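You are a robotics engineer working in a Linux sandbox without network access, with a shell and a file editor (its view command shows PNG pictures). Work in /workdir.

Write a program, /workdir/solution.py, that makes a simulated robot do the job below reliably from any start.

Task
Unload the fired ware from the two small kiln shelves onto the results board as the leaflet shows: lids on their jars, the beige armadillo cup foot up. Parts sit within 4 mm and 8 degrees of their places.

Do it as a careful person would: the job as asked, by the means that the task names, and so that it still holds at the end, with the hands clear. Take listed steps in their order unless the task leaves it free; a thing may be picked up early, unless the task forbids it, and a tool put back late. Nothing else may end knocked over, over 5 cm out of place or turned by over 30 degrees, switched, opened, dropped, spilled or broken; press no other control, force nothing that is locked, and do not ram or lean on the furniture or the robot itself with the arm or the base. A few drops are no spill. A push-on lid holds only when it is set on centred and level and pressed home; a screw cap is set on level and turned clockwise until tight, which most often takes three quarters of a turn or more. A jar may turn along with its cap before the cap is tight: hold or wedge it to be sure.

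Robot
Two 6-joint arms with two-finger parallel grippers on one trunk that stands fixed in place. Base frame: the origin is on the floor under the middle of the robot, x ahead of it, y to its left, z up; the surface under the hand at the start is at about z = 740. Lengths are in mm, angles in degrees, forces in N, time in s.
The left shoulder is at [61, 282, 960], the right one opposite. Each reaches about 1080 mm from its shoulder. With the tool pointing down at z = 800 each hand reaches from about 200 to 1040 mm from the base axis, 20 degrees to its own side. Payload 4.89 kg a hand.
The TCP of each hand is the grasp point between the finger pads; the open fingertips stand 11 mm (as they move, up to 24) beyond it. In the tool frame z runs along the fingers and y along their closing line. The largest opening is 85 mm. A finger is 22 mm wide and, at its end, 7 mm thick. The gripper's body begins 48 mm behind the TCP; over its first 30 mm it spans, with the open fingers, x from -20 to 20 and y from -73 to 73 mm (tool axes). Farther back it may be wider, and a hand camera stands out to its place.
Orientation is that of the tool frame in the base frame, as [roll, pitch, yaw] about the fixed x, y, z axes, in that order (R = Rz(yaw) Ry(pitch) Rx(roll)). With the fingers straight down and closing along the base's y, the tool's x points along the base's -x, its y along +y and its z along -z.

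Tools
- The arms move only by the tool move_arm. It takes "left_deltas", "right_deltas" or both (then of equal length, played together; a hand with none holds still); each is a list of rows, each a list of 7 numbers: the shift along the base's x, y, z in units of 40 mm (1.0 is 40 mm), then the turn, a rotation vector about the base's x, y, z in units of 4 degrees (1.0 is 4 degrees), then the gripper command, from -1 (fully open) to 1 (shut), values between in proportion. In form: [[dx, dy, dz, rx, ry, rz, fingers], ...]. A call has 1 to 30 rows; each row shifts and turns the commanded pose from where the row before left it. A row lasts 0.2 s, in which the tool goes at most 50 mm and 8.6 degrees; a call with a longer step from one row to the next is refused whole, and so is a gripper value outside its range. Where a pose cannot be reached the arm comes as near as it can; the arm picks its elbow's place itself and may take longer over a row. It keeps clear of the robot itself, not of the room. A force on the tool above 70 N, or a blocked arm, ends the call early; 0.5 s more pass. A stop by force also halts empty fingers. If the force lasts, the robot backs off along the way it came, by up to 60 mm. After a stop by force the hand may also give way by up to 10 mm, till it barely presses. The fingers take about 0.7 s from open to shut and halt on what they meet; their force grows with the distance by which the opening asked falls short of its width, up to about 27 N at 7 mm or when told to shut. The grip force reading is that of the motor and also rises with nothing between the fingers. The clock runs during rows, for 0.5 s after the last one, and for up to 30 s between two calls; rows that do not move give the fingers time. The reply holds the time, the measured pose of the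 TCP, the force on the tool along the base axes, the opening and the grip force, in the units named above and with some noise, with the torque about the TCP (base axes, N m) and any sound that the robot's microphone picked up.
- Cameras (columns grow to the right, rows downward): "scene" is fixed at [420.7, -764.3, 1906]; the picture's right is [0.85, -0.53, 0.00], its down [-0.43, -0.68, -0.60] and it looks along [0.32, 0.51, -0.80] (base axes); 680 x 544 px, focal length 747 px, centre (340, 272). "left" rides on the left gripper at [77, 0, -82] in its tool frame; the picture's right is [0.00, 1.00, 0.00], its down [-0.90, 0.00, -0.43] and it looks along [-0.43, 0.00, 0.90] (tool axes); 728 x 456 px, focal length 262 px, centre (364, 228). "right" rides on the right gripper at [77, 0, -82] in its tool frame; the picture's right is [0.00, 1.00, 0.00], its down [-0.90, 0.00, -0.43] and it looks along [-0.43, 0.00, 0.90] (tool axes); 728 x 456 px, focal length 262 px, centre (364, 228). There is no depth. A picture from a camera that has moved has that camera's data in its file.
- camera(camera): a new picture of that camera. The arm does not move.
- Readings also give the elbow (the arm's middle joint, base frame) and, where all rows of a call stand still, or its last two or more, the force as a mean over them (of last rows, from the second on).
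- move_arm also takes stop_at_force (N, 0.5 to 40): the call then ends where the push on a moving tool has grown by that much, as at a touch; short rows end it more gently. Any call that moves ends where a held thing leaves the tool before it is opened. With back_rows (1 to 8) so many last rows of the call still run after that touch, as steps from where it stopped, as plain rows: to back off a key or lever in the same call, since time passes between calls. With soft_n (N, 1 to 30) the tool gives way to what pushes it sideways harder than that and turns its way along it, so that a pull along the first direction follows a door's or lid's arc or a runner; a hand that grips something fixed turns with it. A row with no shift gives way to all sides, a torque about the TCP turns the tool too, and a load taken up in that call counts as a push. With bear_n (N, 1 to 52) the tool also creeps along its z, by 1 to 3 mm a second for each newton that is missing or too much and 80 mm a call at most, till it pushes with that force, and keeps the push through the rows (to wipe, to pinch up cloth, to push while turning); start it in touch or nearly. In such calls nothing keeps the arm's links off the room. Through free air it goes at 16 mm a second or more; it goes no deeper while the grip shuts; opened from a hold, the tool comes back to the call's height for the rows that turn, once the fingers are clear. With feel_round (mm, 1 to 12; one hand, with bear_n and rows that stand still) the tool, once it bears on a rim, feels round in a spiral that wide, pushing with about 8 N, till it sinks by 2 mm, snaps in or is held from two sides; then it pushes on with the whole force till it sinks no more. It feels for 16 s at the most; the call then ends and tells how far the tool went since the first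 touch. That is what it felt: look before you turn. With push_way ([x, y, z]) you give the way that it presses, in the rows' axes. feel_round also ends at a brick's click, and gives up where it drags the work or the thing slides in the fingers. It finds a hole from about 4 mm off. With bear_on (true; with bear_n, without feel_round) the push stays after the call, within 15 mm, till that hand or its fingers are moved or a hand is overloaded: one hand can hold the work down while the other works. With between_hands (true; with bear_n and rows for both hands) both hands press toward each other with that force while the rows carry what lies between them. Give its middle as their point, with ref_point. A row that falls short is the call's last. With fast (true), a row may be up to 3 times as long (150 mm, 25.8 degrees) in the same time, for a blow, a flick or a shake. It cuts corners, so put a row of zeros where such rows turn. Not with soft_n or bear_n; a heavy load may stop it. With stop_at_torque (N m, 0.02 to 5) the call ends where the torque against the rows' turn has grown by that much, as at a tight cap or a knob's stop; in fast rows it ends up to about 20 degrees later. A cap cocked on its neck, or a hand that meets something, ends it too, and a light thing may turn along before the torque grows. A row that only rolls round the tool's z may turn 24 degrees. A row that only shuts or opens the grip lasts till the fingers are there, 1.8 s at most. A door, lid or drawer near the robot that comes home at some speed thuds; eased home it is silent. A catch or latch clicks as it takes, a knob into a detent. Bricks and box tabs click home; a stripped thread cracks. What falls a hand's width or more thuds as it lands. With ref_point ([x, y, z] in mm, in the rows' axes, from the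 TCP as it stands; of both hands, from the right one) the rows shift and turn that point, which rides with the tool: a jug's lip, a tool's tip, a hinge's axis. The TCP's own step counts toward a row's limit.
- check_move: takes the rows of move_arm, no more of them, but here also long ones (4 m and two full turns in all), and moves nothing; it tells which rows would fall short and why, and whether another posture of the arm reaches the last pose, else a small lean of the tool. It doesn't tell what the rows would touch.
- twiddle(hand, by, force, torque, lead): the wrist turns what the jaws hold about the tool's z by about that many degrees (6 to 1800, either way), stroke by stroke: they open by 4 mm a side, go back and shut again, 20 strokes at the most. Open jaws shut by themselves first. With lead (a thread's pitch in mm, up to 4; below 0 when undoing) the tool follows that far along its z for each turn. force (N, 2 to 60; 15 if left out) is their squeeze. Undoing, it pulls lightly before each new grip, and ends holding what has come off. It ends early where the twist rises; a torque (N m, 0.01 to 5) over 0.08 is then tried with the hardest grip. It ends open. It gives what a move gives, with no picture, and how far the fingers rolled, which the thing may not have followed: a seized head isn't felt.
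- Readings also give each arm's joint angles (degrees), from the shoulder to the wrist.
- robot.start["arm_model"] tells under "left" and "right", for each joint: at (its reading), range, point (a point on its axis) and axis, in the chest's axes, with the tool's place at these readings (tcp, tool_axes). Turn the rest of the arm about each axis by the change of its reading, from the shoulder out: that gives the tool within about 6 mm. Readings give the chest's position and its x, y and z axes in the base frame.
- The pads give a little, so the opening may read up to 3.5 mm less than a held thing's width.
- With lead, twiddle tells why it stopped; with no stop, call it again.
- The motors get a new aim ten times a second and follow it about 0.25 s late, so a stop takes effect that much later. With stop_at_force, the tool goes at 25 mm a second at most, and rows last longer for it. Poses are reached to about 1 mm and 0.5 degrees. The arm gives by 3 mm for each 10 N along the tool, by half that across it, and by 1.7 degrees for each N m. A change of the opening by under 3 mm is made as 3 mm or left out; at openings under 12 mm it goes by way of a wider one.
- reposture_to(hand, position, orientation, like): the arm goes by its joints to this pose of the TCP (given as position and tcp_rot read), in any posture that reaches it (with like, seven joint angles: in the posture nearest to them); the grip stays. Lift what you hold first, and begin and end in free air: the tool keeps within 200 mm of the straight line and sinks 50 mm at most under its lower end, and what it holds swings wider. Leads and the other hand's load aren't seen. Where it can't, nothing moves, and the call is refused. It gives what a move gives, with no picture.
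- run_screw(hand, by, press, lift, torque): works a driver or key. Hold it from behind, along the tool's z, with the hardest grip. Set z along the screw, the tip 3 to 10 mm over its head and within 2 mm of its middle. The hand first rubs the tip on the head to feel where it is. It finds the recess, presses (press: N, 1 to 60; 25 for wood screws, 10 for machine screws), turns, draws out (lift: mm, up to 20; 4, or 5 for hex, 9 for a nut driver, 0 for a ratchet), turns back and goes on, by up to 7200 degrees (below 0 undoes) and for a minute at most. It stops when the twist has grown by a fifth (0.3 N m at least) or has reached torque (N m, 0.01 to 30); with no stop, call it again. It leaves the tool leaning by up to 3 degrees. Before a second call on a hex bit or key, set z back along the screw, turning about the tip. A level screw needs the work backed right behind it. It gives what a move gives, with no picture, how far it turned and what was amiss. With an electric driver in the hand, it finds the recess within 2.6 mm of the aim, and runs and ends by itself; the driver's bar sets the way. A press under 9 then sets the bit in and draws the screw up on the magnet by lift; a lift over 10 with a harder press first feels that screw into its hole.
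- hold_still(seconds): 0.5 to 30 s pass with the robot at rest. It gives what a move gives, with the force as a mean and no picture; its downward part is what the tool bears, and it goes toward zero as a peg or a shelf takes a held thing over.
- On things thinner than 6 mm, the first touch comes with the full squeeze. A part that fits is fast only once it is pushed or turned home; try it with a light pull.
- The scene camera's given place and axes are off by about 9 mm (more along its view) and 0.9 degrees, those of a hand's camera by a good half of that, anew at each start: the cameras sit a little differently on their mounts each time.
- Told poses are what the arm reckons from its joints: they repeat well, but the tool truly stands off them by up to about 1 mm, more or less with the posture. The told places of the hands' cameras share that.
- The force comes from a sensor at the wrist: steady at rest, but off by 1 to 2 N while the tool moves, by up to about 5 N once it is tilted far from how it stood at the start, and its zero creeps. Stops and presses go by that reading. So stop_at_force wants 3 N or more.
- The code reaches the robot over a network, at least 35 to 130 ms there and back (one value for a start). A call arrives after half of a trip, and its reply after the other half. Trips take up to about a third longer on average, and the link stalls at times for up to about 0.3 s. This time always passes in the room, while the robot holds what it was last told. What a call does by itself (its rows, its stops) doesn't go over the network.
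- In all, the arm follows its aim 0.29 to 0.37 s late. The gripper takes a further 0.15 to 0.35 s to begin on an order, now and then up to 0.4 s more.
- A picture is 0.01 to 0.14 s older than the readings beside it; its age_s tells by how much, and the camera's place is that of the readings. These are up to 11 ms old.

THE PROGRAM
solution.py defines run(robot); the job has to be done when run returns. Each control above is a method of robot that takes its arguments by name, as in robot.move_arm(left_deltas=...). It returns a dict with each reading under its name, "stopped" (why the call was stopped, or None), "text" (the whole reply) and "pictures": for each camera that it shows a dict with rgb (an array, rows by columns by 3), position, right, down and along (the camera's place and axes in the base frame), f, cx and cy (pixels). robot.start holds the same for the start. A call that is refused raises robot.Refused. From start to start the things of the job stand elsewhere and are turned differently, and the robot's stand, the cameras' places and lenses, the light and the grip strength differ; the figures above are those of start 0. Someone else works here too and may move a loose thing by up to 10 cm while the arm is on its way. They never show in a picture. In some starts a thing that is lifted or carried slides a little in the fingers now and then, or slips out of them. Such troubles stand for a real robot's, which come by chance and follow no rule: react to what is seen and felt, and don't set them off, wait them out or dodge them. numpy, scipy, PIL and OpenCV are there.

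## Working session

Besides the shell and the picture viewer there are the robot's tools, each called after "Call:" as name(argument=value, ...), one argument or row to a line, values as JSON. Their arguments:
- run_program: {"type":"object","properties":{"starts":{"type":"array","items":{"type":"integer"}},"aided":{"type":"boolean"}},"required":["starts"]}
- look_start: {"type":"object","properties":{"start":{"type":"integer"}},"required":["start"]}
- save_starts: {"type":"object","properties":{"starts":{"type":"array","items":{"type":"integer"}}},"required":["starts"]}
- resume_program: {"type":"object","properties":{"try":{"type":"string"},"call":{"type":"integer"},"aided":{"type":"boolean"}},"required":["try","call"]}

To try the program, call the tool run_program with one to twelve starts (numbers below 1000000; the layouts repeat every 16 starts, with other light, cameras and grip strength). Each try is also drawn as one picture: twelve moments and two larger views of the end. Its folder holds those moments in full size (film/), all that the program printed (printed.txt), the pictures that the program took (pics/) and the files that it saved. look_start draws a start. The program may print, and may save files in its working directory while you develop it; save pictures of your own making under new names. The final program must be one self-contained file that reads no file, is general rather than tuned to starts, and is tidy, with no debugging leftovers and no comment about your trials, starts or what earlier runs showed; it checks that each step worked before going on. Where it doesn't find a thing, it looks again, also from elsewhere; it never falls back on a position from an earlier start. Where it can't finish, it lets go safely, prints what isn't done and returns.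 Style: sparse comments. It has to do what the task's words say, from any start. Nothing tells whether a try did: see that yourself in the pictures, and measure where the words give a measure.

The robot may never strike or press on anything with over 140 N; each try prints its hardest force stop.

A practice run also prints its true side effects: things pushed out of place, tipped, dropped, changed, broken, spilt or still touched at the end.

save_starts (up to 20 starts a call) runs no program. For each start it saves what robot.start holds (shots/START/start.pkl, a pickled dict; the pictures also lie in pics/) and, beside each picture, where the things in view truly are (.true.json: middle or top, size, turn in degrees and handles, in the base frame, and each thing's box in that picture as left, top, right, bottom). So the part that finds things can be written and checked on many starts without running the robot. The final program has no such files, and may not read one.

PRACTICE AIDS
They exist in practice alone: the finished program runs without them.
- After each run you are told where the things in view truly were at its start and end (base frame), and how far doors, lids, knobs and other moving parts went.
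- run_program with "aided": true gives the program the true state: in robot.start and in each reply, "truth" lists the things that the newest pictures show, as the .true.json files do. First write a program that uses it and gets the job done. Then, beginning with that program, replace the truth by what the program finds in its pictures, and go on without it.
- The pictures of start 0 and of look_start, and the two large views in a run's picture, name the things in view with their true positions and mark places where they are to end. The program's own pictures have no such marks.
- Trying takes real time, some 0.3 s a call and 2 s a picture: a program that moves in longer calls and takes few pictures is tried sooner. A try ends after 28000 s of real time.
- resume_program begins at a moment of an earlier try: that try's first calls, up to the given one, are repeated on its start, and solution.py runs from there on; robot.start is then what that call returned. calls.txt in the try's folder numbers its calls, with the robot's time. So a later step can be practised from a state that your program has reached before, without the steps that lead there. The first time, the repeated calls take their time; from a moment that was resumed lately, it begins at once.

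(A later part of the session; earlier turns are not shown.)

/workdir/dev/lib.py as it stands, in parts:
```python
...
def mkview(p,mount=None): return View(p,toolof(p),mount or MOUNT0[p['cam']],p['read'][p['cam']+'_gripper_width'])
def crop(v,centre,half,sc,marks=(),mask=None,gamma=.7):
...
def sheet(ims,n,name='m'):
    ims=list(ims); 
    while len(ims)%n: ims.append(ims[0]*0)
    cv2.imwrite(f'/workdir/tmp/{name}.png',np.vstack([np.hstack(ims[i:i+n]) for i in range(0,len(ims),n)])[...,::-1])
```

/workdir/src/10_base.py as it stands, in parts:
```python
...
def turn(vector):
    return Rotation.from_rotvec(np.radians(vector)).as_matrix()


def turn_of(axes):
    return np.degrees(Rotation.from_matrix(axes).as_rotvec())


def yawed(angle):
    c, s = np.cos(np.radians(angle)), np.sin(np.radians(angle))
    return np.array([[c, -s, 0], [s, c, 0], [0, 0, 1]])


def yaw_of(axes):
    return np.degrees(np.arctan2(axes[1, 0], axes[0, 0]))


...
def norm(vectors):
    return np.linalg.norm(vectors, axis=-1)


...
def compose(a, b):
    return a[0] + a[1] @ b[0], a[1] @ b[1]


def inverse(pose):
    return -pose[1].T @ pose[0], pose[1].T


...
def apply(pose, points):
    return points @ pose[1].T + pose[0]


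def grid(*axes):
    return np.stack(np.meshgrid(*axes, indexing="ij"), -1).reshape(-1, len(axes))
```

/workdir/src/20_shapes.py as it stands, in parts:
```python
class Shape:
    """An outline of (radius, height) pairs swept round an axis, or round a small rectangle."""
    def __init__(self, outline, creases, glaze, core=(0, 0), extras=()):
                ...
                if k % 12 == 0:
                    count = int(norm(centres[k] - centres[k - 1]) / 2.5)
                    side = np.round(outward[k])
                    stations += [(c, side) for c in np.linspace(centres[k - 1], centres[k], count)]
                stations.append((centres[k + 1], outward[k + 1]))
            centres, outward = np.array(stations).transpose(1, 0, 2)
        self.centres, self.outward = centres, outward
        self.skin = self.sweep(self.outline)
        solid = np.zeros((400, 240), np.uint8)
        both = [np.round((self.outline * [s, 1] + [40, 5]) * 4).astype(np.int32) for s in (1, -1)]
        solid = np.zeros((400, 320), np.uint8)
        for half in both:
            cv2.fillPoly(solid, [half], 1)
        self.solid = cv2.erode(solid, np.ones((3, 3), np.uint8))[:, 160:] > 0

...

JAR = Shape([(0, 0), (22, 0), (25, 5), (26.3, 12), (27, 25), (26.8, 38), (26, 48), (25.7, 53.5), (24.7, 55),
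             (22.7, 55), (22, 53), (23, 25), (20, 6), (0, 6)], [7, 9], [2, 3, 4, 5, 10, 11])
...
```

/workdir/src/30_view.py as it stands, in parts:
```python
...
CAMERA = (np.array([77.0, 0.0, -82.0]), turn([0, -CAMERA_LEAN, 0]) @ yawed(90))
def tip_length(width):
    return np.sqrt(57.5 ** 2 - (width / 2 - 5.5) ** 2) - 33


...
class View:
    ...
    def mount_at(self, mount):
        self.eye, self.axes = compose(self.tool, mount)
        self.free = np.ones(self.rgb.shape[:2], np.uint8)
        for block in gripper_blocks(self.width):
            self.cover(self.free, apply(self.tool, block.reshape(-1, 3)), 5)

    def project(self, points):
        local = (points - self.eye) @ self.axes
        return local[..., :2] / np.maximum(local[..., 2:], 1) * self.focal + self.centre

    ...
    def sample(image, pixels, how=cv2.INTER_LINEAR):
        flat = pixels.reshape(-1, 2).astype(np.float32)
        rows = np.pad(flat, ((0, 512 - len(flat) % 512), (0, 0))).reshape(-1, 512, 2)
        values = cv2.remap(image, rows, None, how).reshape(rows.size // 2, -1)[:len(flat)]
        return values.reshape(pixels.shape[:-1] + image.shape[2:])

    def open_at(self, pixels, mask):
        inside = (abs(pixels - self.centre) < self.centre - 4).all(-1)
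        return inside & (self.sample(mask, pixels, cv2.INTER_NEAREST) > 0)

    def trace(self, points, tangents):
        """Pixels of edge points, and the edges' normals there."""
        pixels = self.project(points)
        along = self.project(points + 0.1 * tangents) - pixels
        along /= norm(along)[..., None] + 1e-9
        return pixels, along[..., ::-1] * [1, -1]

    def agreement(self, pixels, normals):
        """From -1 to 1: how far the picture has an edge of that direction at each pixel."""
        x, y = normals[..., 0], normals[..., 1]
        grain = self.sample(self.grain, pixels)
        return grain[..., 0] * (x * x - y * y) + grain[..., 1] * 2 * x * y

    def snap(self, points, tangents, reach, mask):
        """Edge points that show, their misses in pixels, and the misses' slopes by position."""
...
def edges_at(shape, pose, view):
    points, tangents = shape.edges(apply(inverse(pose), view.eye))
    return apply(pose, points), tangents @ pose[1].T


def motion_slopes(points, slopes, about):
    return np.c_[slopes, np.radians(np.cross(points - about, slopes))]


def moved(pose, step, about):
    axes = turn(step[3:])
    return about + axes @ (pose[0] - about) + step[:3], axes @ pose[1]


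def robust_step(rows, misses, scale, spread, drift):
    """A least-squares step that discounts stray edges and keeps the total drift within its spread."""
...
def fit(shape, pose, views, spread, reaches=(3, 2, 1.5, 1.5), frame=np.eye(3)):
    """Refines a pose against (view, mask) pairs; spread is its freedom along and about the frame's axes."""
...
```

```bash
cd /workdir; cat src/30_view.py; cat dev/lib.py; cat dev/mini.py
```

```text
CAMERA_LEAN = 25.44
CAMERA = (np.array([77.0, 0.0, -82.0]), turn([0, -CAMERA_LEAN, 0]) @ yawed(90))


def tip_length(width):
    return np.sqrt(57.5 ** 2 - (width / 2 - 5.5) ** 2) - 33


def gripper_blocks(width):
    """Convex blocks of the gripper in the tool frame, each with four corners at either end."""
    y, z = width / 2, tip_length(width)
    knuckle = np.interp(width, [0, 85], [50, 69])
    spans = [((11, y, y + 7.5, z), (11, y, y + 14, z - 9)),
             ((11, y, y + 14, z - 9), (11, y, y + 16, z - 37)),
             ((13, y, y + 16, z - 37), (19, y, y + 32, z - 46)),
             ((19, y, y + 32, z - 46), (19, 6, knuckle, -78))]
    blocks = []
    for side in (1, -1):
        for ends in spans:
            blocks.append([[(sx * x, side * b, h) for sx in (-1, 1) for b in (inner, outer)]
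                           for x, inner, outer, h in ends])
    blocks.append([[(sx * x, sy * b, h) for sx in (-1, 1) for sy in (-1, 1)]
                   for x, b, h in ((30, 18, -62), (37, 30, -80))])
    return np.array(blocks, float)


class View:
    """A picture from a hand's camera, placed by the hand's pose and the camera's mount."""

    def __init__(self, picture, tool, mount, width):
        self.tool, self.width = tool, width
        self.focal = picture["f"]
        self.centre = np.array([picture["cx"], picture["cy"]]) - 0.5
        self.rgb = cv2.GaussianBlur(picture["rgb"].astype(np.float32), (0, 0), 0.7)
        self.tone = 16 * np.sqrt(self.rgb + 4)
        dx, dy = (cv2.Sobel(self.tone, cv2.CV_32F, a, 1 - a, scale=0.125) for a in (1, 0))
        xx, yy, xy = ((a * b).sum(2) for a, b in ((dx, dx), (dy, dy), (dx, dy)))
        tensor = cv2.GaussianBlur(np.dstack([xx - yy, 2 * xy, xx + yy]), (0, 0), 0.6)
        self.grain = tensor[..., :2] / (tensor[..., 2:] + 30)
        self.mount_at(mount)

    def mount_at(self, mount):
        self.eye, self.axes = compose(self.tool, mount)
        self.free = np.ones(self.rgb.shape[:2], np.uint8)
        for block in gripper_blocks(self.width):
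            self.cover(self.free, apply(self.tool, block.reshape(-1, 3)), 5)

    def project(self, points):
        local = (points - self.eye) @ self.axes
        return local[..., :2] / np.maximum(local[..., 2:], 1) * self.focal + self.centre

    def cover(self, mask, points, margin):
        hull = cv2.convexHull(np.clip(self.project(points), -3000, 3000).round().astype(np.int32))
        cv2.fillConvexPoly(mask, hull, 0)
        cv2.polylines(mask, [hull], True, 0, 2 * margin)

    @staticmethod
    def sample(image, pixels, how=cv2.INTER_LINEAR):
        flat = pixels.reshape(-1, 2).astype(np.float32)
        rows = np.pad(flat, ((0, 512 - len(flat) % 512), (0, 0))).reshape(-1, 512, 2)
        values = cv2.remap(image, rows, None, how).reshape(rows.size // 2, -1)[:len(flat)]
        return values.reshape(pixels.shape[:-1] + image.shape[2:])

    def open_at(self, pixels, mask):
        inside = (abs(pixels - self.centre) < self.centre - 4).all(-1)
        return inside & (self.sample(mask, pixels, cv2.INTER_NEAREST) > 0)

    def trace(self, points, tangents):
        """Pixels of edge points, and the edges' normals there."""
        pixels = self.project(points)
        along = self.project(points + 0.1 * tangents) - pixels
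        along /= norm(along)[..., None] + 1e-9
        return pixels, along[..., ::-1] * [1, -1]

    def agreement(self, pixels, normals):
        """From -1 to 1: how far the picture has an edge of that direction at each pixel."""
        x, y = normals[..., 0], normals[..., 1]
        grain = self.sample(self.grain, pixels)
        return grain[..., 0] * (x * x - y * y) + grain[..., 1] * 2 * x * y

    def snap(self, points, tangents, reach, mask):
        """Edge points that show, their misses in pixels, and the misses' slopes by position."""
        pixels, normals = self.trace(points, tangents)
        steps = np.arange(-reach - 0.5, reach + 0.6, 0.25)
        line = pixels[:, None] + normals[:, None] * steps[:, None]
        along = (normals[:, ::-1] * [-1, 1])[:, None]
        tone = sum(self.sample(self.tone, line + k * along) for k in (-1, 0, 1)) / 3
        rise = norm(tone[:, 4:] - tone[:, :-4])
        peak = np.zeros(rise.shape, bool)
        peak[:, 1:-1] = (rise[:, 1:-1] >= rise[:, :-2]) & (rise[:, 1:-1] > rise[:, 2:]) & (rise[:, 1:-1] > 3.5)
        best = (peak * np.sqrt(rise) * np.exp(-(steps[2:-2] / reach) ** 2)).argmax(1)
        good = peak.any(1) & self.open_at(pixels, mask)
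        local = (points - self.eye) @ self.axes
        slope = np.c_[normals, -(normals * local[:, :2]).sum(1) / local[:, 2]] * self.focal / local[:, 2:]
        return points[good], steps[2:-2][best][good], (slope @ self.axes.T)[good]


def edges_at(shape, pose, view):
    points, tangents = shape.edges(apply(inverse(pose), view.eye))
    return apply(pose, points), tangents @ pose[1].T


def motion_slopes(points, slopes, about):
    return np.c_[slopes, np.radians(np.cross(points - about, slopes))]


def moved(pose, step, about):
    axes = turn(step[3:])
    return about + axes @ (pose[0] - about) + step[:3], axes @ pose[1]


def robust_step(rows, misses, scale, spread, drift):
    """A least-squares step that discounts stray edges and keeps the total drift within its spread."""
    step = np.zeros(len(spread))
    for _ in range(4):
        weights = 1 / (1 + ((misses - rows @ step) / scale) ** 2) / scale ** 2 / 4
        step = np.linalg.solve((rows.T * weights) @ rows + np.diag(spread ** -2.0),
                               (rows.T * weights) @ misses - drift / spread ** 2)
    return step


def fit(shape, pose, views, spread, reaches=(3, 2, 1.5, 1.5), frame=np.eye(3)):
    """Refines a pose against (view, mask) pairs; spread is its freedom along and about the frame's axes."""
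    drift, spread = np.zeros(6), np.array(spread, float)
    into = np.kron(np.eye(2), frame)
    for reach in reaches:
        about = apply(pose, shape.middle)
        found = [view.snap(*edges_at(shape, pose, view), reach, mask) for view, mask in views]
        points, misses, slopes = (np.concatenate(column) for column in zip(*found))
        step = robust_step(motion_slopes(points, slopes, about) @ into, misses, reach / 3, spread, drift)
        drift += step
        pose = moved(pose, into @ step, about)
    return pose
import glob,pickle,sys,time,json
for f in sorted(glob.glob('/workdir/src/*.py')): exec(compile(open(f).read(),f,'exec'))
np.set_printoptions(suppress=True,precision=2,linewidth=200)
Q=pickle.load(open('/workdir/tmp/ba_tcp.pkl','rb'))
MOUNT0={h:compose(CAMERA,(Q[h][:3],turn(Q[h][3:]))) for h in SIDE}
def toolof(p,h=None):
    h=h or p['cam']; return np.array(p['read'][h+'_position']),Rotation.from_euler('xyz',p['read'][h+'_tcp_rot'],degrees=True).as_matrix()
def mkview(p,mount=None): return View(p,toolof(p),mount or MOUNT0[p['cam']],p['read'][p['cam']+'_gripper_width'])
def crop(v,centre,half,sc,marks=(),mask=None,gamma=.7):
    c=np.round(v.project(np.array(centre,float))).astype(int)
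    A=np.float32([[sc,0,(half-c[0])*sc],[0,sc,(half-c[1])*sc]])
    im=cv2.warpAffine((255*(v.rgb/255)**gamma).astype('u1'),A,(int(2*half*sc),int(2*half*sc)),flags=cv2.INTER_CUBIC)
    if mask is not None:
        m=cv2.warpAffine(mask,A,im.shape[:2],flags=cv2.INTER_NEAREST); im[m==0,2]=np.minimum(255,im[m==0,2].astype(int)+60)
    for pts,col in marks:
        for u in v.project(pts): cv2.circle(im,tuple(np.round((u+half-c)*sc*16).astype(int).clip(-1e6,1e6).astype(int).tolist()),18,col,-1,cv2.LINE_AA,4)
    return im
def sheet(ims,n,name='m'):
    ims=list(ims); 
    while len(ims)%n: ims.append(ims[0]*0)
    cv2.imwrite(f'/workdir/tmp/{name}.png',np.vstack([np.hstack(ims[i:i+n]) for i in range(0,len(ims),n)])[...,::-1])
import numpy as np, time, pickle
from scipy.spatial.transform import Rotation as Rot
np.set_printoptions(suppress=True)
DOWN=np.diag([-1.,1,-1])
def rz(a): return Rot.from_euler('z',a,degrees=True).as_matrix()
def ry(a): return Rot.from_euler('y',a,degrees=True).as_matrix()
def rx(a): return Rot.from_euler('x',a,degrees=True).as_matrix()
def ik(h,p,R):
    s=1 if h=='left' else -1
    w=np.array(p,float)-242*R[:,2]-np.array([60,420*s,960])
    az=np.arctan2(w[1],w[0])+s*np.arcsin(133.3/np.hypot(w[0],w[1]))
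    f=np.array([np.cos(az),np.sin(az),0]); n=np.array([-np.sin(az),np.cos(az),0])
    a=np.cross(R[:,2],n); sn=np.linalg.norm(a); a/=sn
    w1=w-100*a
    D=np.hypot(w1@f,w1[2])
    roll=np.degrees(np.arctan2(-R[:,1]@a,-R[:,0]@a))
    return D,roll,np.degrees(az),np.degrees(np.arcsin(min(1,sn)))
def att(az,tilt,far=True):
    return rz(az)@ry(-tilt)@DOWN@(rz(180) if far else np.eye(3))
def rv(R): return np.degrees(Rot.from_matrix(R).as_rotvec())
def mat(v): return Rot.from_rotvec(np.radians(v)).as_matrix()
def tip(w): return 11+np.sqrt(57.5**2-(37-(85-w)/2)**2)-44
G=lambda w:float(np.clip(1-w/42.5,-1,1))
class M:
    def __init__(s,robot):
        s.r=robot; s.last=robot.start; s.g={'left':-1,'right':-1}; s.pics=[]
    def pose(s,h):
        return np.array(s.last[h+'_position'],float), Rot.from_euler('xyz',s.last[h+'_tcp_rot'],degrees=True).as_matrix()
    def rep(s,h,tag=''):
        L=s.last
        print(tag,h[0],L[h+'_position'],'t',L['t'],'F',L[h+'_contact_force'],'w',L[h+'_gripper_width'],L[h+'_finger_force'],(L['stopped'] or '')[:60])
    def rows(s,h,p,R,step,n=None):
        p0,R0=s.pose(h); w=rv(R@R0.T)
        ro=np.degrees(np.unwrap(np.radians([ik(h,p0+(p-p0)*t,mat(w*t)@R0)[1] for t in np.linspace(0,1,20)])))
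        tw=ro[-1]-ik(h,p,R)[1]; tw=360*round(tw/360)
        if tw:
            w=rv(R@R0.T); z=rv(R0.T@R); 
            sw=np.cross(R0[:,2],R[:,2]); sw*=np.degrees(np.arctan2(np.linalg.norm(sw),R0[:,2]@R[:,2]))/(np.linalg.norm(sw)+1e-9)
            t0=rv((mat(sw)@R0).T@R)[2]; want=-(ik(h,p,R)[1]-ro[0]); t0+=360*round((want-t0)/360)
            f=lambda t: mat(sw*t)@R0@rz(t0*t); ang=np.hypot(np.linalg.norm(sw),t0)*1.1
        else: f=lambda t: mat(w*t)@R0; ang=np.linalg.norm(w)
        n=n or max(1,int(np.ceil(max(np.linalg.norm(p-p0)/step,ang/8))))
        return [[float(x) for x in [*((p-p0)/n/40),*(rv(f((i+1)/n)@f(i/n).T)/4),s.g[h]]] for i in range(n)]
    def go(s,h,p=None,R=None,g=None,step=40,extra=0,say=None,**kw):
        p0,R0=s.pose(h)
        if R is None: R=R0
        if p is None: p=p0
        if g is not None: s.g[h]=g
        p=np.array(p,float)
        rows=s.rows(h,p,R,step)+[[0,0,0,0,0,0,s.g[h]]]*extra
        while rows:
            s.last=s.r.move_arm(**{h+'_deltas':rows[:30]},**kw); rows=rows[30:]
        p1,R1=s.pose(h)
        if say or s.last['stopped']: s.rep(h,say or 'STOP')
        if not s.last['stopped'] and (np.linalg.norm(p1-p)>4 or np.linalg.norm(rv(R1@R.T))>3):
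            print('MISSED',p,p1,ik(h,p,R),s.last['text']); s.save(); raise RuntimeError('missed')
    def wait(s,h,t=0.5,say='wait'):
        s.last=s.r.hold_still(seconds=t); s.rep(h,say)
    def cam(s,c,tag=''):
        r=s.r.camera(camera=c); p=dict(r['pictures'][c]); p['cam']=c; p['tag']=tag
        p['read']={k:v for k,v in s.last.items() if k not in('pictures','truth','text')}; p['truth']=r.get('truth'); s.pics.append(p)
        return r
    def save(s): pickle.dump(s.pics,open('pics.pkl','wb'))
```

```bash
cd /workdir; cat dev/ba.py | head -80; cat > tmp/v.py <<'E'
exec(open('/workdir/dev/lib.py').read())
P=pickle.load(open('runs/006_start3/pics.pkl','rb'))
print([(p['cam'],p['tag']) for p in P])
print(P[0]['truth'][:3] if P[0]['truth'] else None)
sheet([p['rgb'] for p in P[:7]]+[P[12]['rgb']],2)
E
python3 tmp/v.py
```

```text
import pickle,numpy as np,cv2,sys
from scipy.spatial.transform import Rotation as Rot
from scipy.optimize import least_squares
np.set_printoptions(suppress=True,precision=2,linewidth=200)
P=pickle.load(open('runs/003_start0/pics.pkl','rb'))
P=[p for p in P if p['tag'] in('near','far')]
a=np.arctan2(0.4295,0.9031)
M=np.array([[0,1,0],[-np.cos(a),0,-np.sin(a)],[-np.sin(a),0,np.cos(a)]]).T
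mode=sys.argv[1]
for p in P:
    h=p['cam']; R=Rot.from_euler('xyz',p['read'][h+'_tcp_rot'],degrees=True).as_matrix(); t=np.array(p['read'][h+'_position'])
    if mode=='tcp': p['C']=R@M; p['o']=t+R@[77,0,-82]
    else: p['C']=np.stack([p['right'],p['down'],p['along']],1); p['o']=p['position']
    p['im']=cv2.GaussianBlur(np.log(p['rgb'].astype('f4')+8),(0,0),0.7)
    g=p['rgb'].max(2)<45
    m=np.zeros(g.shape,np.uint8); cv2.fillPoly(m,[np.array([[0,350],[130,335],[215,260],[275,265],[275,330],[230,456],[0,456]]),np.array([[728,350],[590,335],[500,260],[430,265],[430,330],[480,456],[728,456]]),np.array([[0,430],[728,430],[728,456],[0,456]])],1)
    p['mask']=m
holes=np.array([[-160,73,21.75],[-80,73,27],[0,73,27],[80,73,27],[160,73,21.75],[-120,-5,23],[-40,-5,23],[40,-5,23],[120,-5,29]])
x0=dict(pose=[867,-39,760,0],left=np.zeros(6),right=np.zeros(6),lens=np.zeros(4),holes=holes.ravel(),slot=[90,160,-90,-62],pegs=[-165,-110,-50,10,-75,786,5])
keys=list(x0); sizes=np.cumsum([0]+[len(x0[k]) for k in keys])
def un(x): return {k:x[sizes[i]:sizes[i+1]] for i,k in enumerate(keys)}
def model(q,eps=0):
    pts=[]; z=q['pose'][2]
    def seg(a,b,n):
        t=(np.linspace(.05,.95,n)+eps/100)[:,None]; pts.append(np.c_[np.array(a)*(1-t)+np.array(b)*t,np.full(n,z)])
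    def circ(u,v,r,zz,n):
        t=np.linspace(0,2*np.pi,n,endpoint=False)+eps/10; pts.append(np.c_[u+r*np.cos(t),v+r*np.sin(t),np.full(n,zz)])
    for u,v,r in q['holes'].reshape(-1,3): circ(u,v,r,z,40)
    c=[(-200,-113),(200,-113),(200,113),(-200,113)]
    for i in range(4): seg(c[i],c[(i+1)%4],40)
    a,b,cc,d=q['slot']; c=[(a,cc),(b,cc),(b,d),(a,d)]
    for i in range(4): seg(c[i],c[(i+1)%4],10)
    for u in q['pegs'][:4]: circ(u,q['pegs'][4],q['pegs'][6],q['pegs'][5],16)
    X=np.vstack(pts); t=np.radians(q['pose'][3])
    return np.c_[q['pose'][0]+X[:,1]*np.cos(t)+X[:,0]*np.sin(t),q['pose'][1]+X[:,1]*np.sin(t)-X[:,0]*np.cos(t),X[:,2]]
def proj(p,q,X):
    m=q[p['cam']]; C=p['C']@Rot.from_rotvec(np.radians(m[3:])).as_matrix(); o=p['o']+p['C']@m[:3]
    Y=(X-o)@C; n=Y[:,:2]/Y[:,2:]; L=q['lens']
    n=n*(1+L[1]/100*(n**2).sum(1,keepdims=True))
    return n*(p['f']+L[0])+[p['cx']-.5+L[2],p['cy']-.5+L[3]]
x=np.concatenate([np.array(x0[k],float) for k in keys])
free=np.ones(len(x),bool)
for it,rng in enumerate([10,8,6,4,3,2,2]):
    q=un(x); X=model(q); X2=model(q,.1); obs=[]
    for p in P:
        u=proj(p,q,X); t=proj(p,q,X2)-u; t/=np.linalg.norm(t,axis=1,keepdims=True); n=np.c_[t[:,1],-t[:,0]]
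        ok=(u[:,0]>8)&(u[:,0]<720)&(u[:,1]>8)&(u[:,1]<448); ok[ok]&=p['mask'][u[ok,1].astype(int),u[ok,0].astype(int)]==0
        s=np.arange(-rng-1,rng+1.01,.25); S=(u[:,None]+n[:,None]*s[None,:,None]).astype('f4')
        v=sum(cv2.remap(p['im'],(S[...,0]+k*t[:,:1]).astype('f4'),(S[...,1]+k*t[:,1:]).astype('f4'),cv2.INTER_LINEAR) for k in(-1,0,1))/3
        v=np.exp(v)
        g=np.linalg.norm(v[:,4:]-v[:,:-4],axis=2); ss=s[2:-2]; k=g.argmax(1); ok&=(k>0)&(k<len(ss)-1)&(g.max(1)>5)
        obs.append((np.where(ok)[0],(u+n*ss[k][:,None])[ok],n[ok]))
    free[:]=True
    if it<2: free[sizes[3]:]=False
    if len(sys.argv)>2: free[sizes[3]:sizes[4]]=False
    def res(y):
        xx=x.copy(); xx[free]=y; q=un(xx); X=model(q)
        return np.concatenate([((proj(p,q,X[i])-u)*n).sum(1) for p,(i,u,n) in zip(P,obs)])
    r=least_squares(res,x[free],loss='cauchy',f_scale=max(.5,rng/5),max_nfev=10); x[free]=r.x
    print(it,len(r.fun),np.median(abs(r.fun)))
for k,v in un(x).items(): print(k,v)
pickle.dump(un(x),open('tmp/ba_%s.pkl'%mode,'wb'))
[('right', 'wide'), ('right', 'cal'), ('right', 'cal'), ('right', 'cal'), ('right', 'cal'), ('right', 'shelf'), ('right', 'shelf'), ('left', 'wide'), ('left', 'cal'), ('left', 'cal'), ('left', 'cal'), ('left', 'cal'), ('left', 'shelf'), ('left', 'shelf')]
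[{'name': 'results board', 'centre': [787.0, -17.0, 763.0], 'size': [400.0, 226.0, 46.0], 'yaw': -102.0, 'tilt': 0, 'foot_top_z': [740.0, 786.0]}, {'name': 'armadillo cup', 'centre': [702.0, -304.0, 787.0], 'size': [58.0, 58.0, 44.0], 'yaw': -88.0, 'tilt': 0, 'foot_top_z': [765.0, 809.0]}, {'name': 'armadillo cup', 'centre': [790.0, 437.0, 787.0], 'size': [58.0, 58.0, 44.0], 'yaw': -93.0, 'tilt': 0, 'foot_top_z': [765.0, 809.0]}]
```

View /workdir/tmp/m.png

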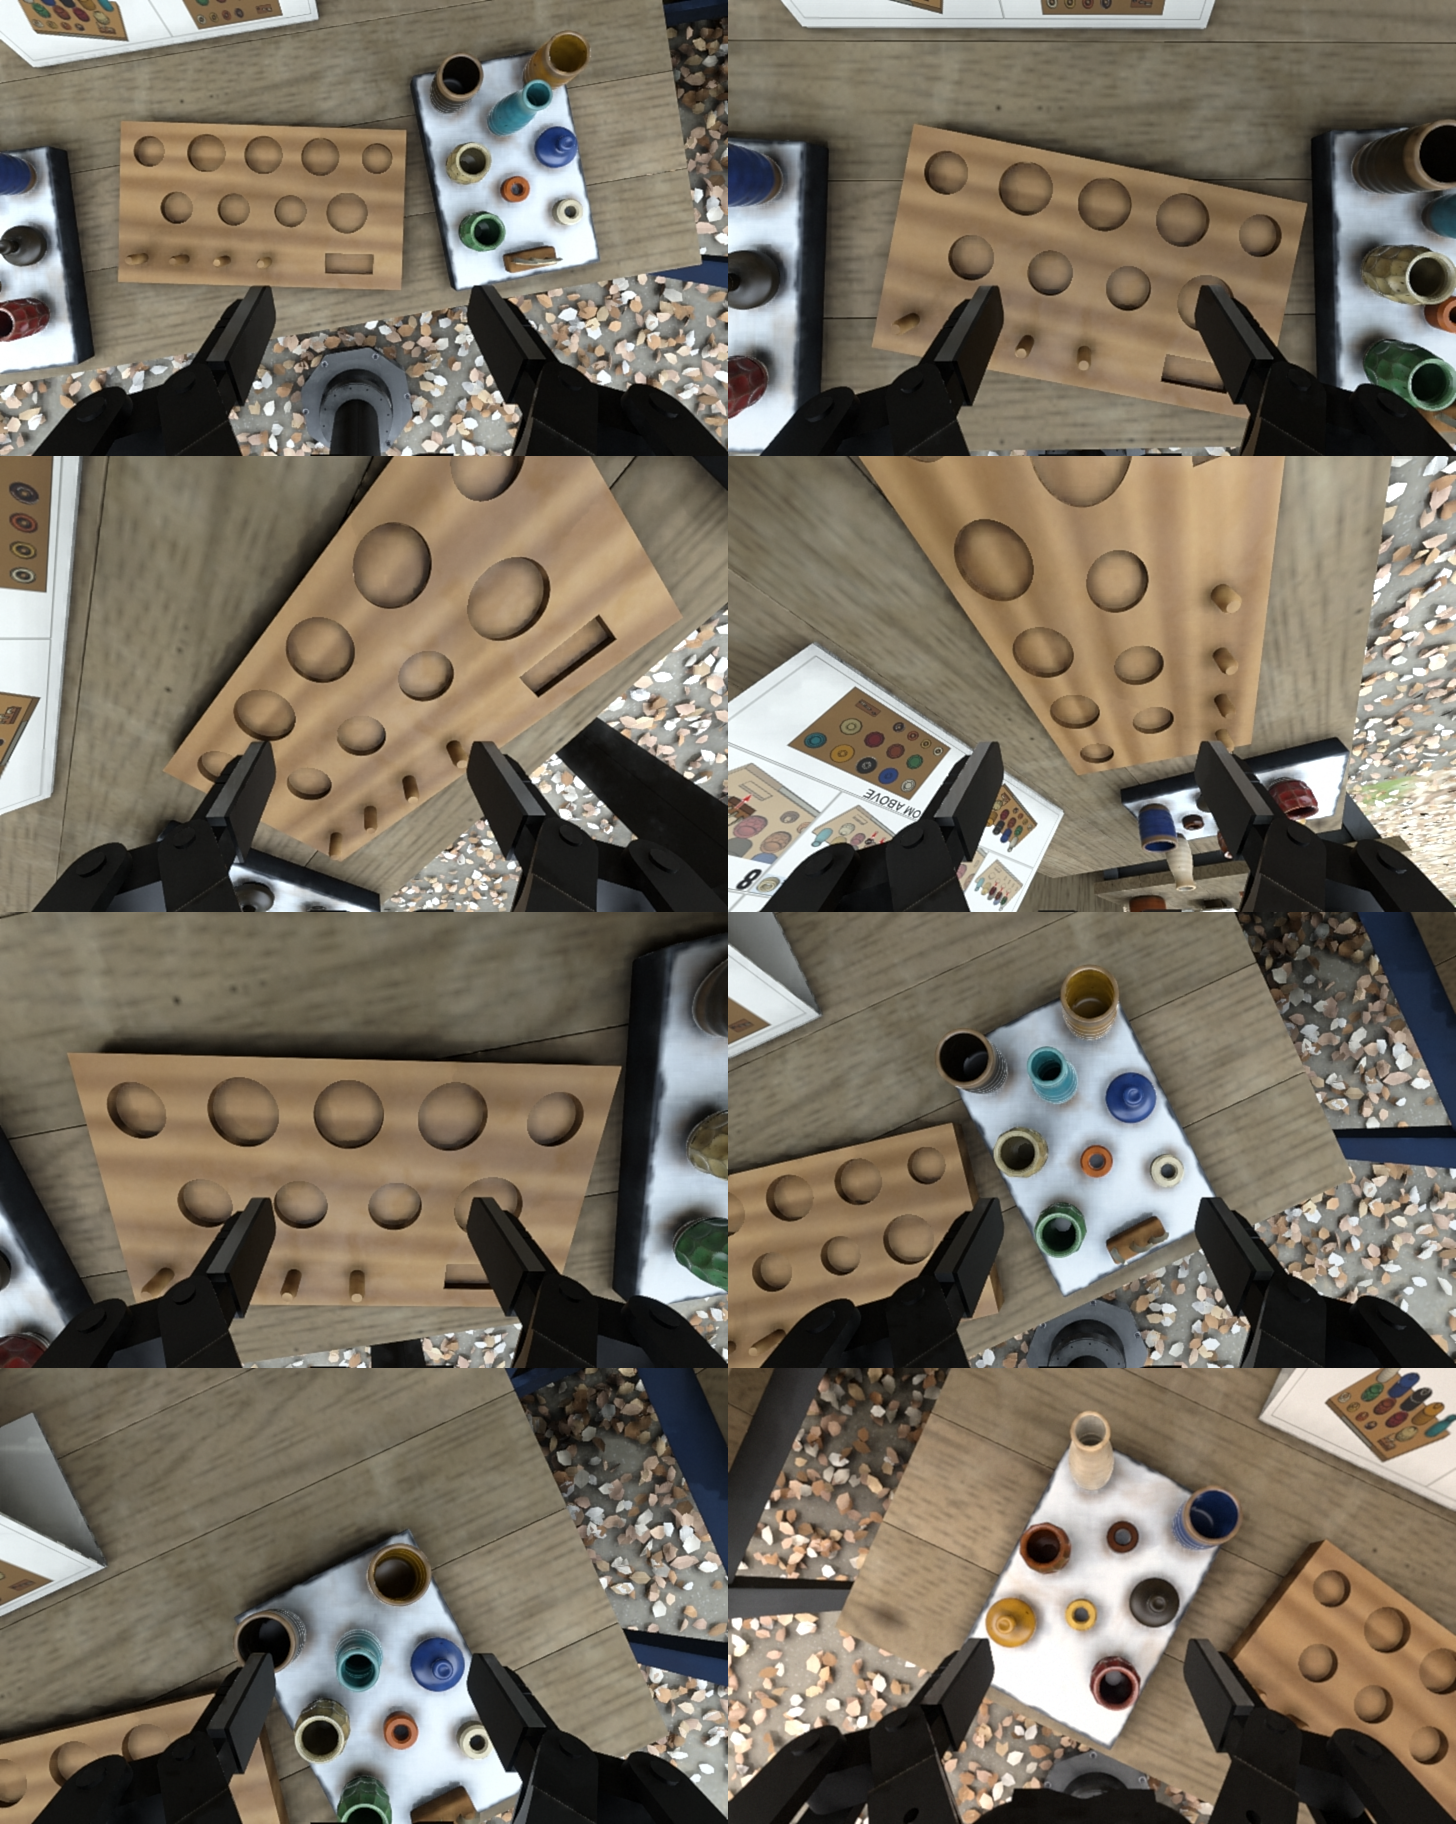

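View /workdir/start0/pics/000_scene.png

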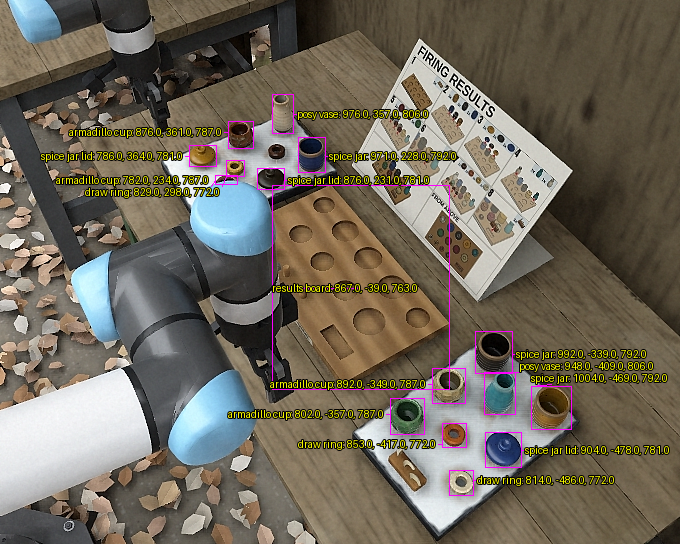

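```bash
cd /workdir; python3 - <<'E'
s=open('src/20_shapes.py').read()
s=s.replace("        solid = np.zeros((400, 240), np.uint8)\n","")
i=s.index('JAR = Shape')
s=s[:i]+'''JAR = Shape([(0, 0), (21.8, 0), (24.4, 5.1), (25.8, 12), (27.2, 25), (27, 38), (27, 48.2), (26.3, 54), (24.9, 55.1),
             (22.6, 55), (22.5, 53), (23, 25), (20, 6), (0, 6)], [7, 9], [2, 3, 4, 5, 10, 11])
LID = Shape([(15.3, 0), (20.6, 0), (20.2, 7.6), (27.4, 7.4), (27.8, 12.3), (26.5, 14.4), (19.7, 18.3), (11.4, 20.3),
             (6.7, 21.3), (7.7, 23.9), (10.7, 27.7), (9.8, 30.1), (7.5, 31.5), (0, 31.5), (0, 9), (16.5, 9)],
            [0, 1], [3, 4, 5, 6, 7, 12, 14])
VASE = Shape([(0, 0), (15.4, 0), (20.3, 7), (22.4, 20), (23.1, 30), (21.3, 45), (17, 60), (14.3, 70), (15.8, 80.4),
              (14, 81), (11.7, 80.7), (11.3, 70), (18, 30), (14, 6), (0, 6)], [8, 10], [2, 3, 4, 5, 6, 7, 9])
CUP = Shape([(0, 2), (9, 2), (9.7, 0), (12, 0), (14.7, 4.1), (24.3, 10.2), (25.3, 15), (26.4, 25.1), (25.5, 34.9),
             (22.6, 42.5), (22, 44.3), (18.7, 43.8), (17, 41.1), (22, 25), (18, 11), (0, 9)],
            [2, 3, 11], [5, 6, 7, 8, 9, 10])
RING = Shape([(8.4, 2.1), (10.3, 0), (15.1, 0), (17.8, 2.5), (17.9, 12.8), (15.5, 15), (10.1, 15), (8.4, 13.4)],
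             [0, 7], [1, 2, 3, 4, 5])
PACK = Shape([(0, 0), (1, 0), (3, 1), (4, 3), (4, 16), (3, 18), (1, 19), (0, 19)], [], [3, 4, 5], core=(28.5, 8.5),
             extras=[(-27, 4, 20), (-23, 3.6, 35), (-19, 4, 55), (-7, 0, 20), (-4, 0, 32), (5, 0, 42), (12, 0, 37),
                     (14, -4, 20), (22, -5, 33), (32, -4, 24)])


class Plate:
    """Something flat, known by the circles and rectangles on its top."""

    middle = np.zeros(3)

    def __init__(self, circles, rectangles):
        points, tangents = [], []
        for u, v, z, radius in circles:
            angles = np.linspace(0, 2 * np.pi, int(8 + 1.2 * radius), endpoint=False)
            outward = np.c_[np.cos(angles), np.sin(angles), 0 * angles]
            points.append([u, v, z] + radius * outward)
            tangents.append(np.cross(UP, outward))
        for u, v, half_u, half_v in rectangles:
            corners = [u, v, 0] + np.array([(-1, -1, 0), (1, -1, 0), (1, 1, 0), (-1, 1, 0)]) * [half_u, half_v, 0]
            for a, b in zip(corners, np.roll(corners, -1, 0)):
                points.append(np.linspace(a, b, int(6 + norm(b - a) / 9))[1:-1])
                tangents.append(np.tile((b - a) / norm(b - a), (len(points[-1]), 1)))
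        self.points, self.tangents = np.vstack(points), np.vstack(tangents)
        self.half = np.array(rectangles[0][2:], float)

    def edges(self, eye):
        return self.points, self.tangents


TABLE_TOP, BOARD_TOP, SHELF_TOP, RECESS_DEPTH = 740.0, 762.0, 765.0, 8.0
RECESSES = [(-160, 72, 21.9), (-80, 72, 27.1), (0, 72, 27.1), (80, 72, 27.1), (160, 72, 21.9),
            (-120, -6, 22.95), (-40, -6, 22.95), (40, -6, 22.95), (120, -6, 29.3)]
PEGS = [(u, -78) for u in (-165, -107, -49, 9)]
PEG_HEIGHT, PEG_RADIUS = 24.0, 7.0
SLOT = (125, -78, 34.6, 14.6)
BOARD = Plate([(u, v, 0, r) for u, v, r in RECESSES] + [(u, v, PEG_HEIGHT, 4.45) for u, v in PEGS],
              [(0, 0, 200, 113), SLOT])
'''
open('src/20_shapes.py','w').write(s)
E
cat > src/35_find.py <<'E'


def scan(shape, pose, offsets, view, mask, grain=None):
    """How well the picture's edges agree with the shape, at the pose shifted by each offset."""
    points, tangents = edges_at(shape, pose, view)
    every = max(1, len(points) // 90)
    points, tangents = points[::every], tangents[::every]
    normals = view.trace(points, tangents)[1]
    pixels = view.project(points + offsets[:, None])
    shown = view.open_at(pixels, mask)
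    return (view.agreement(pixels, normals, grain) * shown).sum(1) / np.maximum(shown.sum(1), 0.6 * len(points) + 1)


def find_plate(plate, view, mask, centre, span, yaws):
    """The best level pose of a plate within the span round a centre, and its score."""
    soft = cv2.GaussianBlur(view.grain, (0, 0), 2.5)
    offsets = grid(*[np.arange(-span, span + 1, 6)] * 2, [0])
    scores = np.array([scan(plate, (centre, yawed(yaw)), offsets, view, mask, soft) for yaw in yaws])
    found = []
    for k in np.argsort(-scores.max(1))[:4]:
        pose = centre + offsets[scores[k].argmax()], yawed(yaws[k])
        pose = fit(plate, pose, [(view, mask)], [10, 10, 4, 1e-3, 1e-3, 4], (6, 4, 3, 2, 1.5))
        found.append((scan(plate, pose, np.zeros((1, 3)), view, mask)[0], pose))
    return max(found, key=lambda pair: pair[0])


def calibrate(board, views):
    """Fits the board's pose and the cameras' mounts together to views of the board, listed by hand."""
    spread = np.array([20, 20, 0.7, 0.01, 0.01, 5] + [4, 4, 4, 0.5, 0.5, 0.5] * len(views))
    board = np.r_[board[0][:2], BOARD_TOP], board[1]
    drift, mounts = np.zeros(len(spread)), dict.fromkeys(views, CAMERA)
    for reach in (14, 10, 7, 5, 3, 2, 1.5, 1.5):
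        rows, misses = [], []
        for k, hand in enumerate(views):
            for view in views[hand]:
                points, miss, slopes = view.snap(*edges_at(BOARD, board, view), reach, view.free)
                row = np.zeros((len(miss), len(spread)))
                row[:, :6] = motion_slopes(points, slopes, board[0])
                row[:, 6 * k + 6:6 * k + 12] = -motion_slopes(points, slopes, view.eye) @ np.kron(np.eye(2), view.axes)
                rows.append(row)
                misses.append(miss)
        step = robust_step(np.vstack(rows), np.concatenate(misses), reach / 3, spread, drift)
        drift += step
        board = moved(board, step[:6], board[0])
        for hand, change in zip(views, step[6:].reshape(-1, 6)):
            mounts[hand] = compose(mounts[hand], (change[:3], turn(change[3:])))
            for view in views[hand]:
                view.mount_at(mounts[hand])
    return board, mounts
E
python3 - <<'E'
s=open('/workdir/src/30_view.py').read()
s=s.replace("def agreement(self, pixels, normals):","def agreement(self, pixels, normals, grain=None):").replace("grain = self.sample(self.grain, pixels)","grain = self.sample(self.grain if grain is None else grain, pixels)")
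open('/workdir/src/30_view.py','w').write(s)
E
cat > tmp/t1.py <<'E'
exec(open('/workdir/dev/lib.py').read())
out={}
for st in range(1,13):
    P=pickle.load(open(f'runs/006_start{st}/pics.pkl','rb'))
    tr=[t for t in P[0]['truth'] if t['name']=='results board'][0]
    t0=time.time()
    v=mkview(P[0],CAMERA)
    sc,b=find_plate(BOARD,v,v.free,np.array([800,0,BOARD_TOP]),200,np.arange(-130,-49,2.5))
    t1=time.time()
    views={h:[mkview(p,CAMERA) for p in P if p['cam']==h and p['tag'] in('wide','cal')] for h in SIDE}
    b2,m=calibrate(b,views)
    res=[np.median(abs(v.snap(*edges_at(BOARD,b2,v),2,v.free)[1])) for h in views for v in views[h]]
    print(st,'%.2f'%sc,b[0],tr['centre'][:2],tr['yaw'],'|',b2[0],'%.2f'%yaw_of(b2[1]),'%.1f %.1f'%(t1-t0,time.time()-t1),np.array(res))
    for h in m:
        d=compose(inverse(CAMERA),m[h]); print('    ',h,d[0],turn_of(d[1]))
    out[st]=(b2,m)
pickle.dump(out,open('tmp/cal006.pkl','wb'))
E
python3 tmp/t1.py
```

```text
1 0.84 [809.27 -52.69 755.68] [812.0, -52.0] -94.0 | [812.33 -51.93 762.44] -94.34 1.0 0.5 [0.25 0.25 0.5  0.5  0.5  0.25 0.25 0.25 0.25 0.25]
     left [-2.04 -4.6   3.38] [-0.17  0.54  0.19]
     right [-2.69 -1.72 -7.57] [0.06 0.19 0.29]
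2 0.80 [843.31  42.21 768.17] [839.0, 44.0] -98.0 | [838.98  44.18 762.83] -98.10 1.1 0.5 [0.25 0.25 0.25 0.25 0.5  0.25 0.25 0.25 0.25 0.25]
     left [-0.18 -0.76  3.17] [-0.37  0.05 -0.03]
     right [-0.24  3.45  5.79] [-0.22 -0.16  0.15]
3 0.82 [786.77 -18.44 767.32] [787.0, -17.0] -102.0 | [787.1  -17.42 761.88] -101.49 1.0 0.4 [0.25 0.25 0.5  0.5  0.5  0.25 0.25 0.5  0.5  0.5 ]
     left [1.95 4.36 1.31] [-0.03 -0.27 -0.26]
     right [-3.98 -3.04  3.52] [-0.44  0.44  0.03]
4 0.81 [846.75  12.32 762.28] [849.0, 12.0] -97.0 | [849.77  11.85 760.41] -96.99 1.0 0.4 [0.25 0.5  0.5  0.5  0.5  0.25 0.25 0.25 0.25 0.5 ]
     left [ 2.33 -0.45 13.29] [0.06 0.13 0.28]
     right [-0.46 -2.18  1.46] [ 0.15  0.08 -0.04]
5 0.85 [ 846.77 -106.37  765.43] [851.0, -104.0] -91.0 | [ 850.62 -104.16  761.21] -90.70 1.0 0.4 [0.25 0.25 0.25 0.25 0.5  0.25 0.25 0.25 0.25 0.25]
     left [ 2.81 -4.51  8.67] [-0.06 -0.8  -0.58]
     right [-2.21 -2.87  4.8 ] [ 0.16 -0.03 -0.15]
6 0.81 [843.79  72.88 755.17] [840.0, 73.0] -90.0 | [840.03  73.31 760.97] -89.78 1.0 0.4 [0.25 0.25 0.25 0.25 0.25 0.25 0.25 0.25 0.25 0.25]
     left [ 4.91 -3.21  2.81] [0.06 0.21 0.15]
     right [ 2.41  3.45 -4.07] [ 0.19 -0.24 -0.39]
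7 0.83 [756.46 -17.55 757.07] [763.0, -23.0] -93.0 | [763.08 -23.57 762.6 ] -92.96 1.0 0.5 [0.25 0.25 0.25 0.25 0.5  0.25 0.25 0.25 0.25 0.25]
     left [-2.25 -1.52 -1.77] [-0.46  0.02 -0.34]
     right [ 5.97 -0.61 -5.03] [ 0.95 -0.13  0.16]
8 0.81 [848.34  46.79 768.51] [854.0, 41.0] -85.0 | [853.79  40.82 762.35] -85.35 1.0 0.5 [0.25 0.5  0.25 0.25 0.25 0.25 0.25 0.25 0.25 0.25]
     left [ 2.13 -7.19  1.98] [0.45 0.11 0.06]
     right [ 4.79 -1.75  6.87] [ 0.48 -0.02  0.38]
9 0.80 [857.19  54.03 764.48] [854.0, 50.0] -89.0 | [854.59  50.34 761.01] -89.37 1.0 0.5 [0.25 0.5  0.5  0.5  0.5  0.25 0.25 0.25 0.25 0.5 ]
     left [-2.66  3.57  0.99] [ 0.21 -0.05  0.31]
     right [2.98 3.24 2.21] [-0.09  0.11  0.43]
10 0.86 [832.59 -77.   772.25] [833.0, -77.0] -94.0 | [833.55 -76.87 761.59] -93.69 1.0 0.4 [0.25 0.25 0.25 0.25 0.25 0.25 0.25 0.25 0.25 0.25]
     left [ 3.2  -2.85  2.19] [ 0.17 -0.04  0.51]
     right [ 0.49 -0.73 11.19] [ 0.08 -0.11 -0.07]
11 0.78 [797.37 -77.92 755.26] [796.0, -67.0] -89.0 | [795.46 -66.55 762.52] -88.47 1.0 0.4 [0.25 0.5  0.5  0.5  0.5  0.25 0.25 0.5  0.5  0.5 ]
     left [-3.46 -1.93  1.9 ] [ 0.35 -0.04 -0.81]
     right [-4.78  3.21 -5.62] [-0.04 -0.83 -0.29]
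12 0.83 [861.07 -83.9  755.01] [859.0, -85.0] -85.0 | [859.59 -85.13 761.05] -85.31 1.0 0.4 [0.25 0.25 0.25 0.25 0.25 0.25 0.25 0.25 0.25 0.5 ]
     left [ 2.12 -5.61 -4.47] [ 0.14  0.49 -0.64]
     right [ 1.89 -0.8  -6.89] [-0.26  0.02 -0.21]
```

```bash
cd /workdir; python3 - <<'E'
import json,glob
for s in range(16):
    f=glob.glob(f'shots/{s}/**/*scene*.true.json',recursive=True)[0]
    T=json.load(open(f)); T=T if isinstance(T,list) else T.get('things',T)
    b=[t for t in T if 'board' in t['name']]
    print(s,b[0]['foot_top_z'] if b else None,set(t['foot_top_z'][0] for t in T),set(t['name'] for t in T) if s==0 else '')
E
cat > tmp/t2.py <<'E'
exec(open('/workdir/dev/lib.py').read())
C=pickle.load(open('tmp/cal006.pkl','rb')); ims=[]
for st in (1,4,5,10,11,7):
  P=pickle.load(open(f'runs/006_start{st}/pics.pkl','rb'))
  for i in (4,11):
    p=P[i]; v=mkview(p,C[st][1][p['cam']]); w=v.width
    for s in(1,-1):
        z=tip_length(w); y=s*w/2
        pts=[np.linspace([11,y,z],[11,y,z-37],10),np.linspace([-11,y,z],[-11,y,z-37],10),np.linspace([-11,y,z],[11,y,z],8),np.linspace([11,y,z],[11,y+s*7.5,z],4)]
        ims.append(crop(v,apply(v.tool,np.array([0,y,z-10])),45,3,[(apply(v.tool,np.vstack(pts)),(255,0,0))],gamma=.5))
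sheet(ims,6)
E
python3 tmp/t2.py
```

```text
0 [740.0, 786.0] {740.0, 765.0} {'results board', 'spice jar lid', 'posy vase', 'spice jar', 'armadillo cup', 'draw ring'}
1 [740.0, 786.0] {740.0, 765.0} 
2 [740.0, 786.0] {740.0, 765.0} 
3 [740.0, 786.0] {740.0, 765.0} 
4 [740.0, 786.0] {740.0, 765.0} 
5 [740.0, 786.0] {740.0, 765.0} 
6 [740.0, 786.0] {740.0, 765.0} 
7 [740.0, 786.0] {740.0, 765.0} 
8 [740.0, 786.0] {740.0, 765.0} 
9 [740.0, 786.0] {740.0, 765.0} 
10 [740.0, 786.0] {740.0, 765.0} 
11 [740.0, 786.0] {740.0, 765.0} 
12 [740.0, 786.0] {740.0, 765.0} 
13 [740.0, 786.0] {740.0, 765.0} 
14 [740.0, 786.0] {740.0, 765.0} 
15 [740.0, 786.0] {740.0, 765.0} 
```

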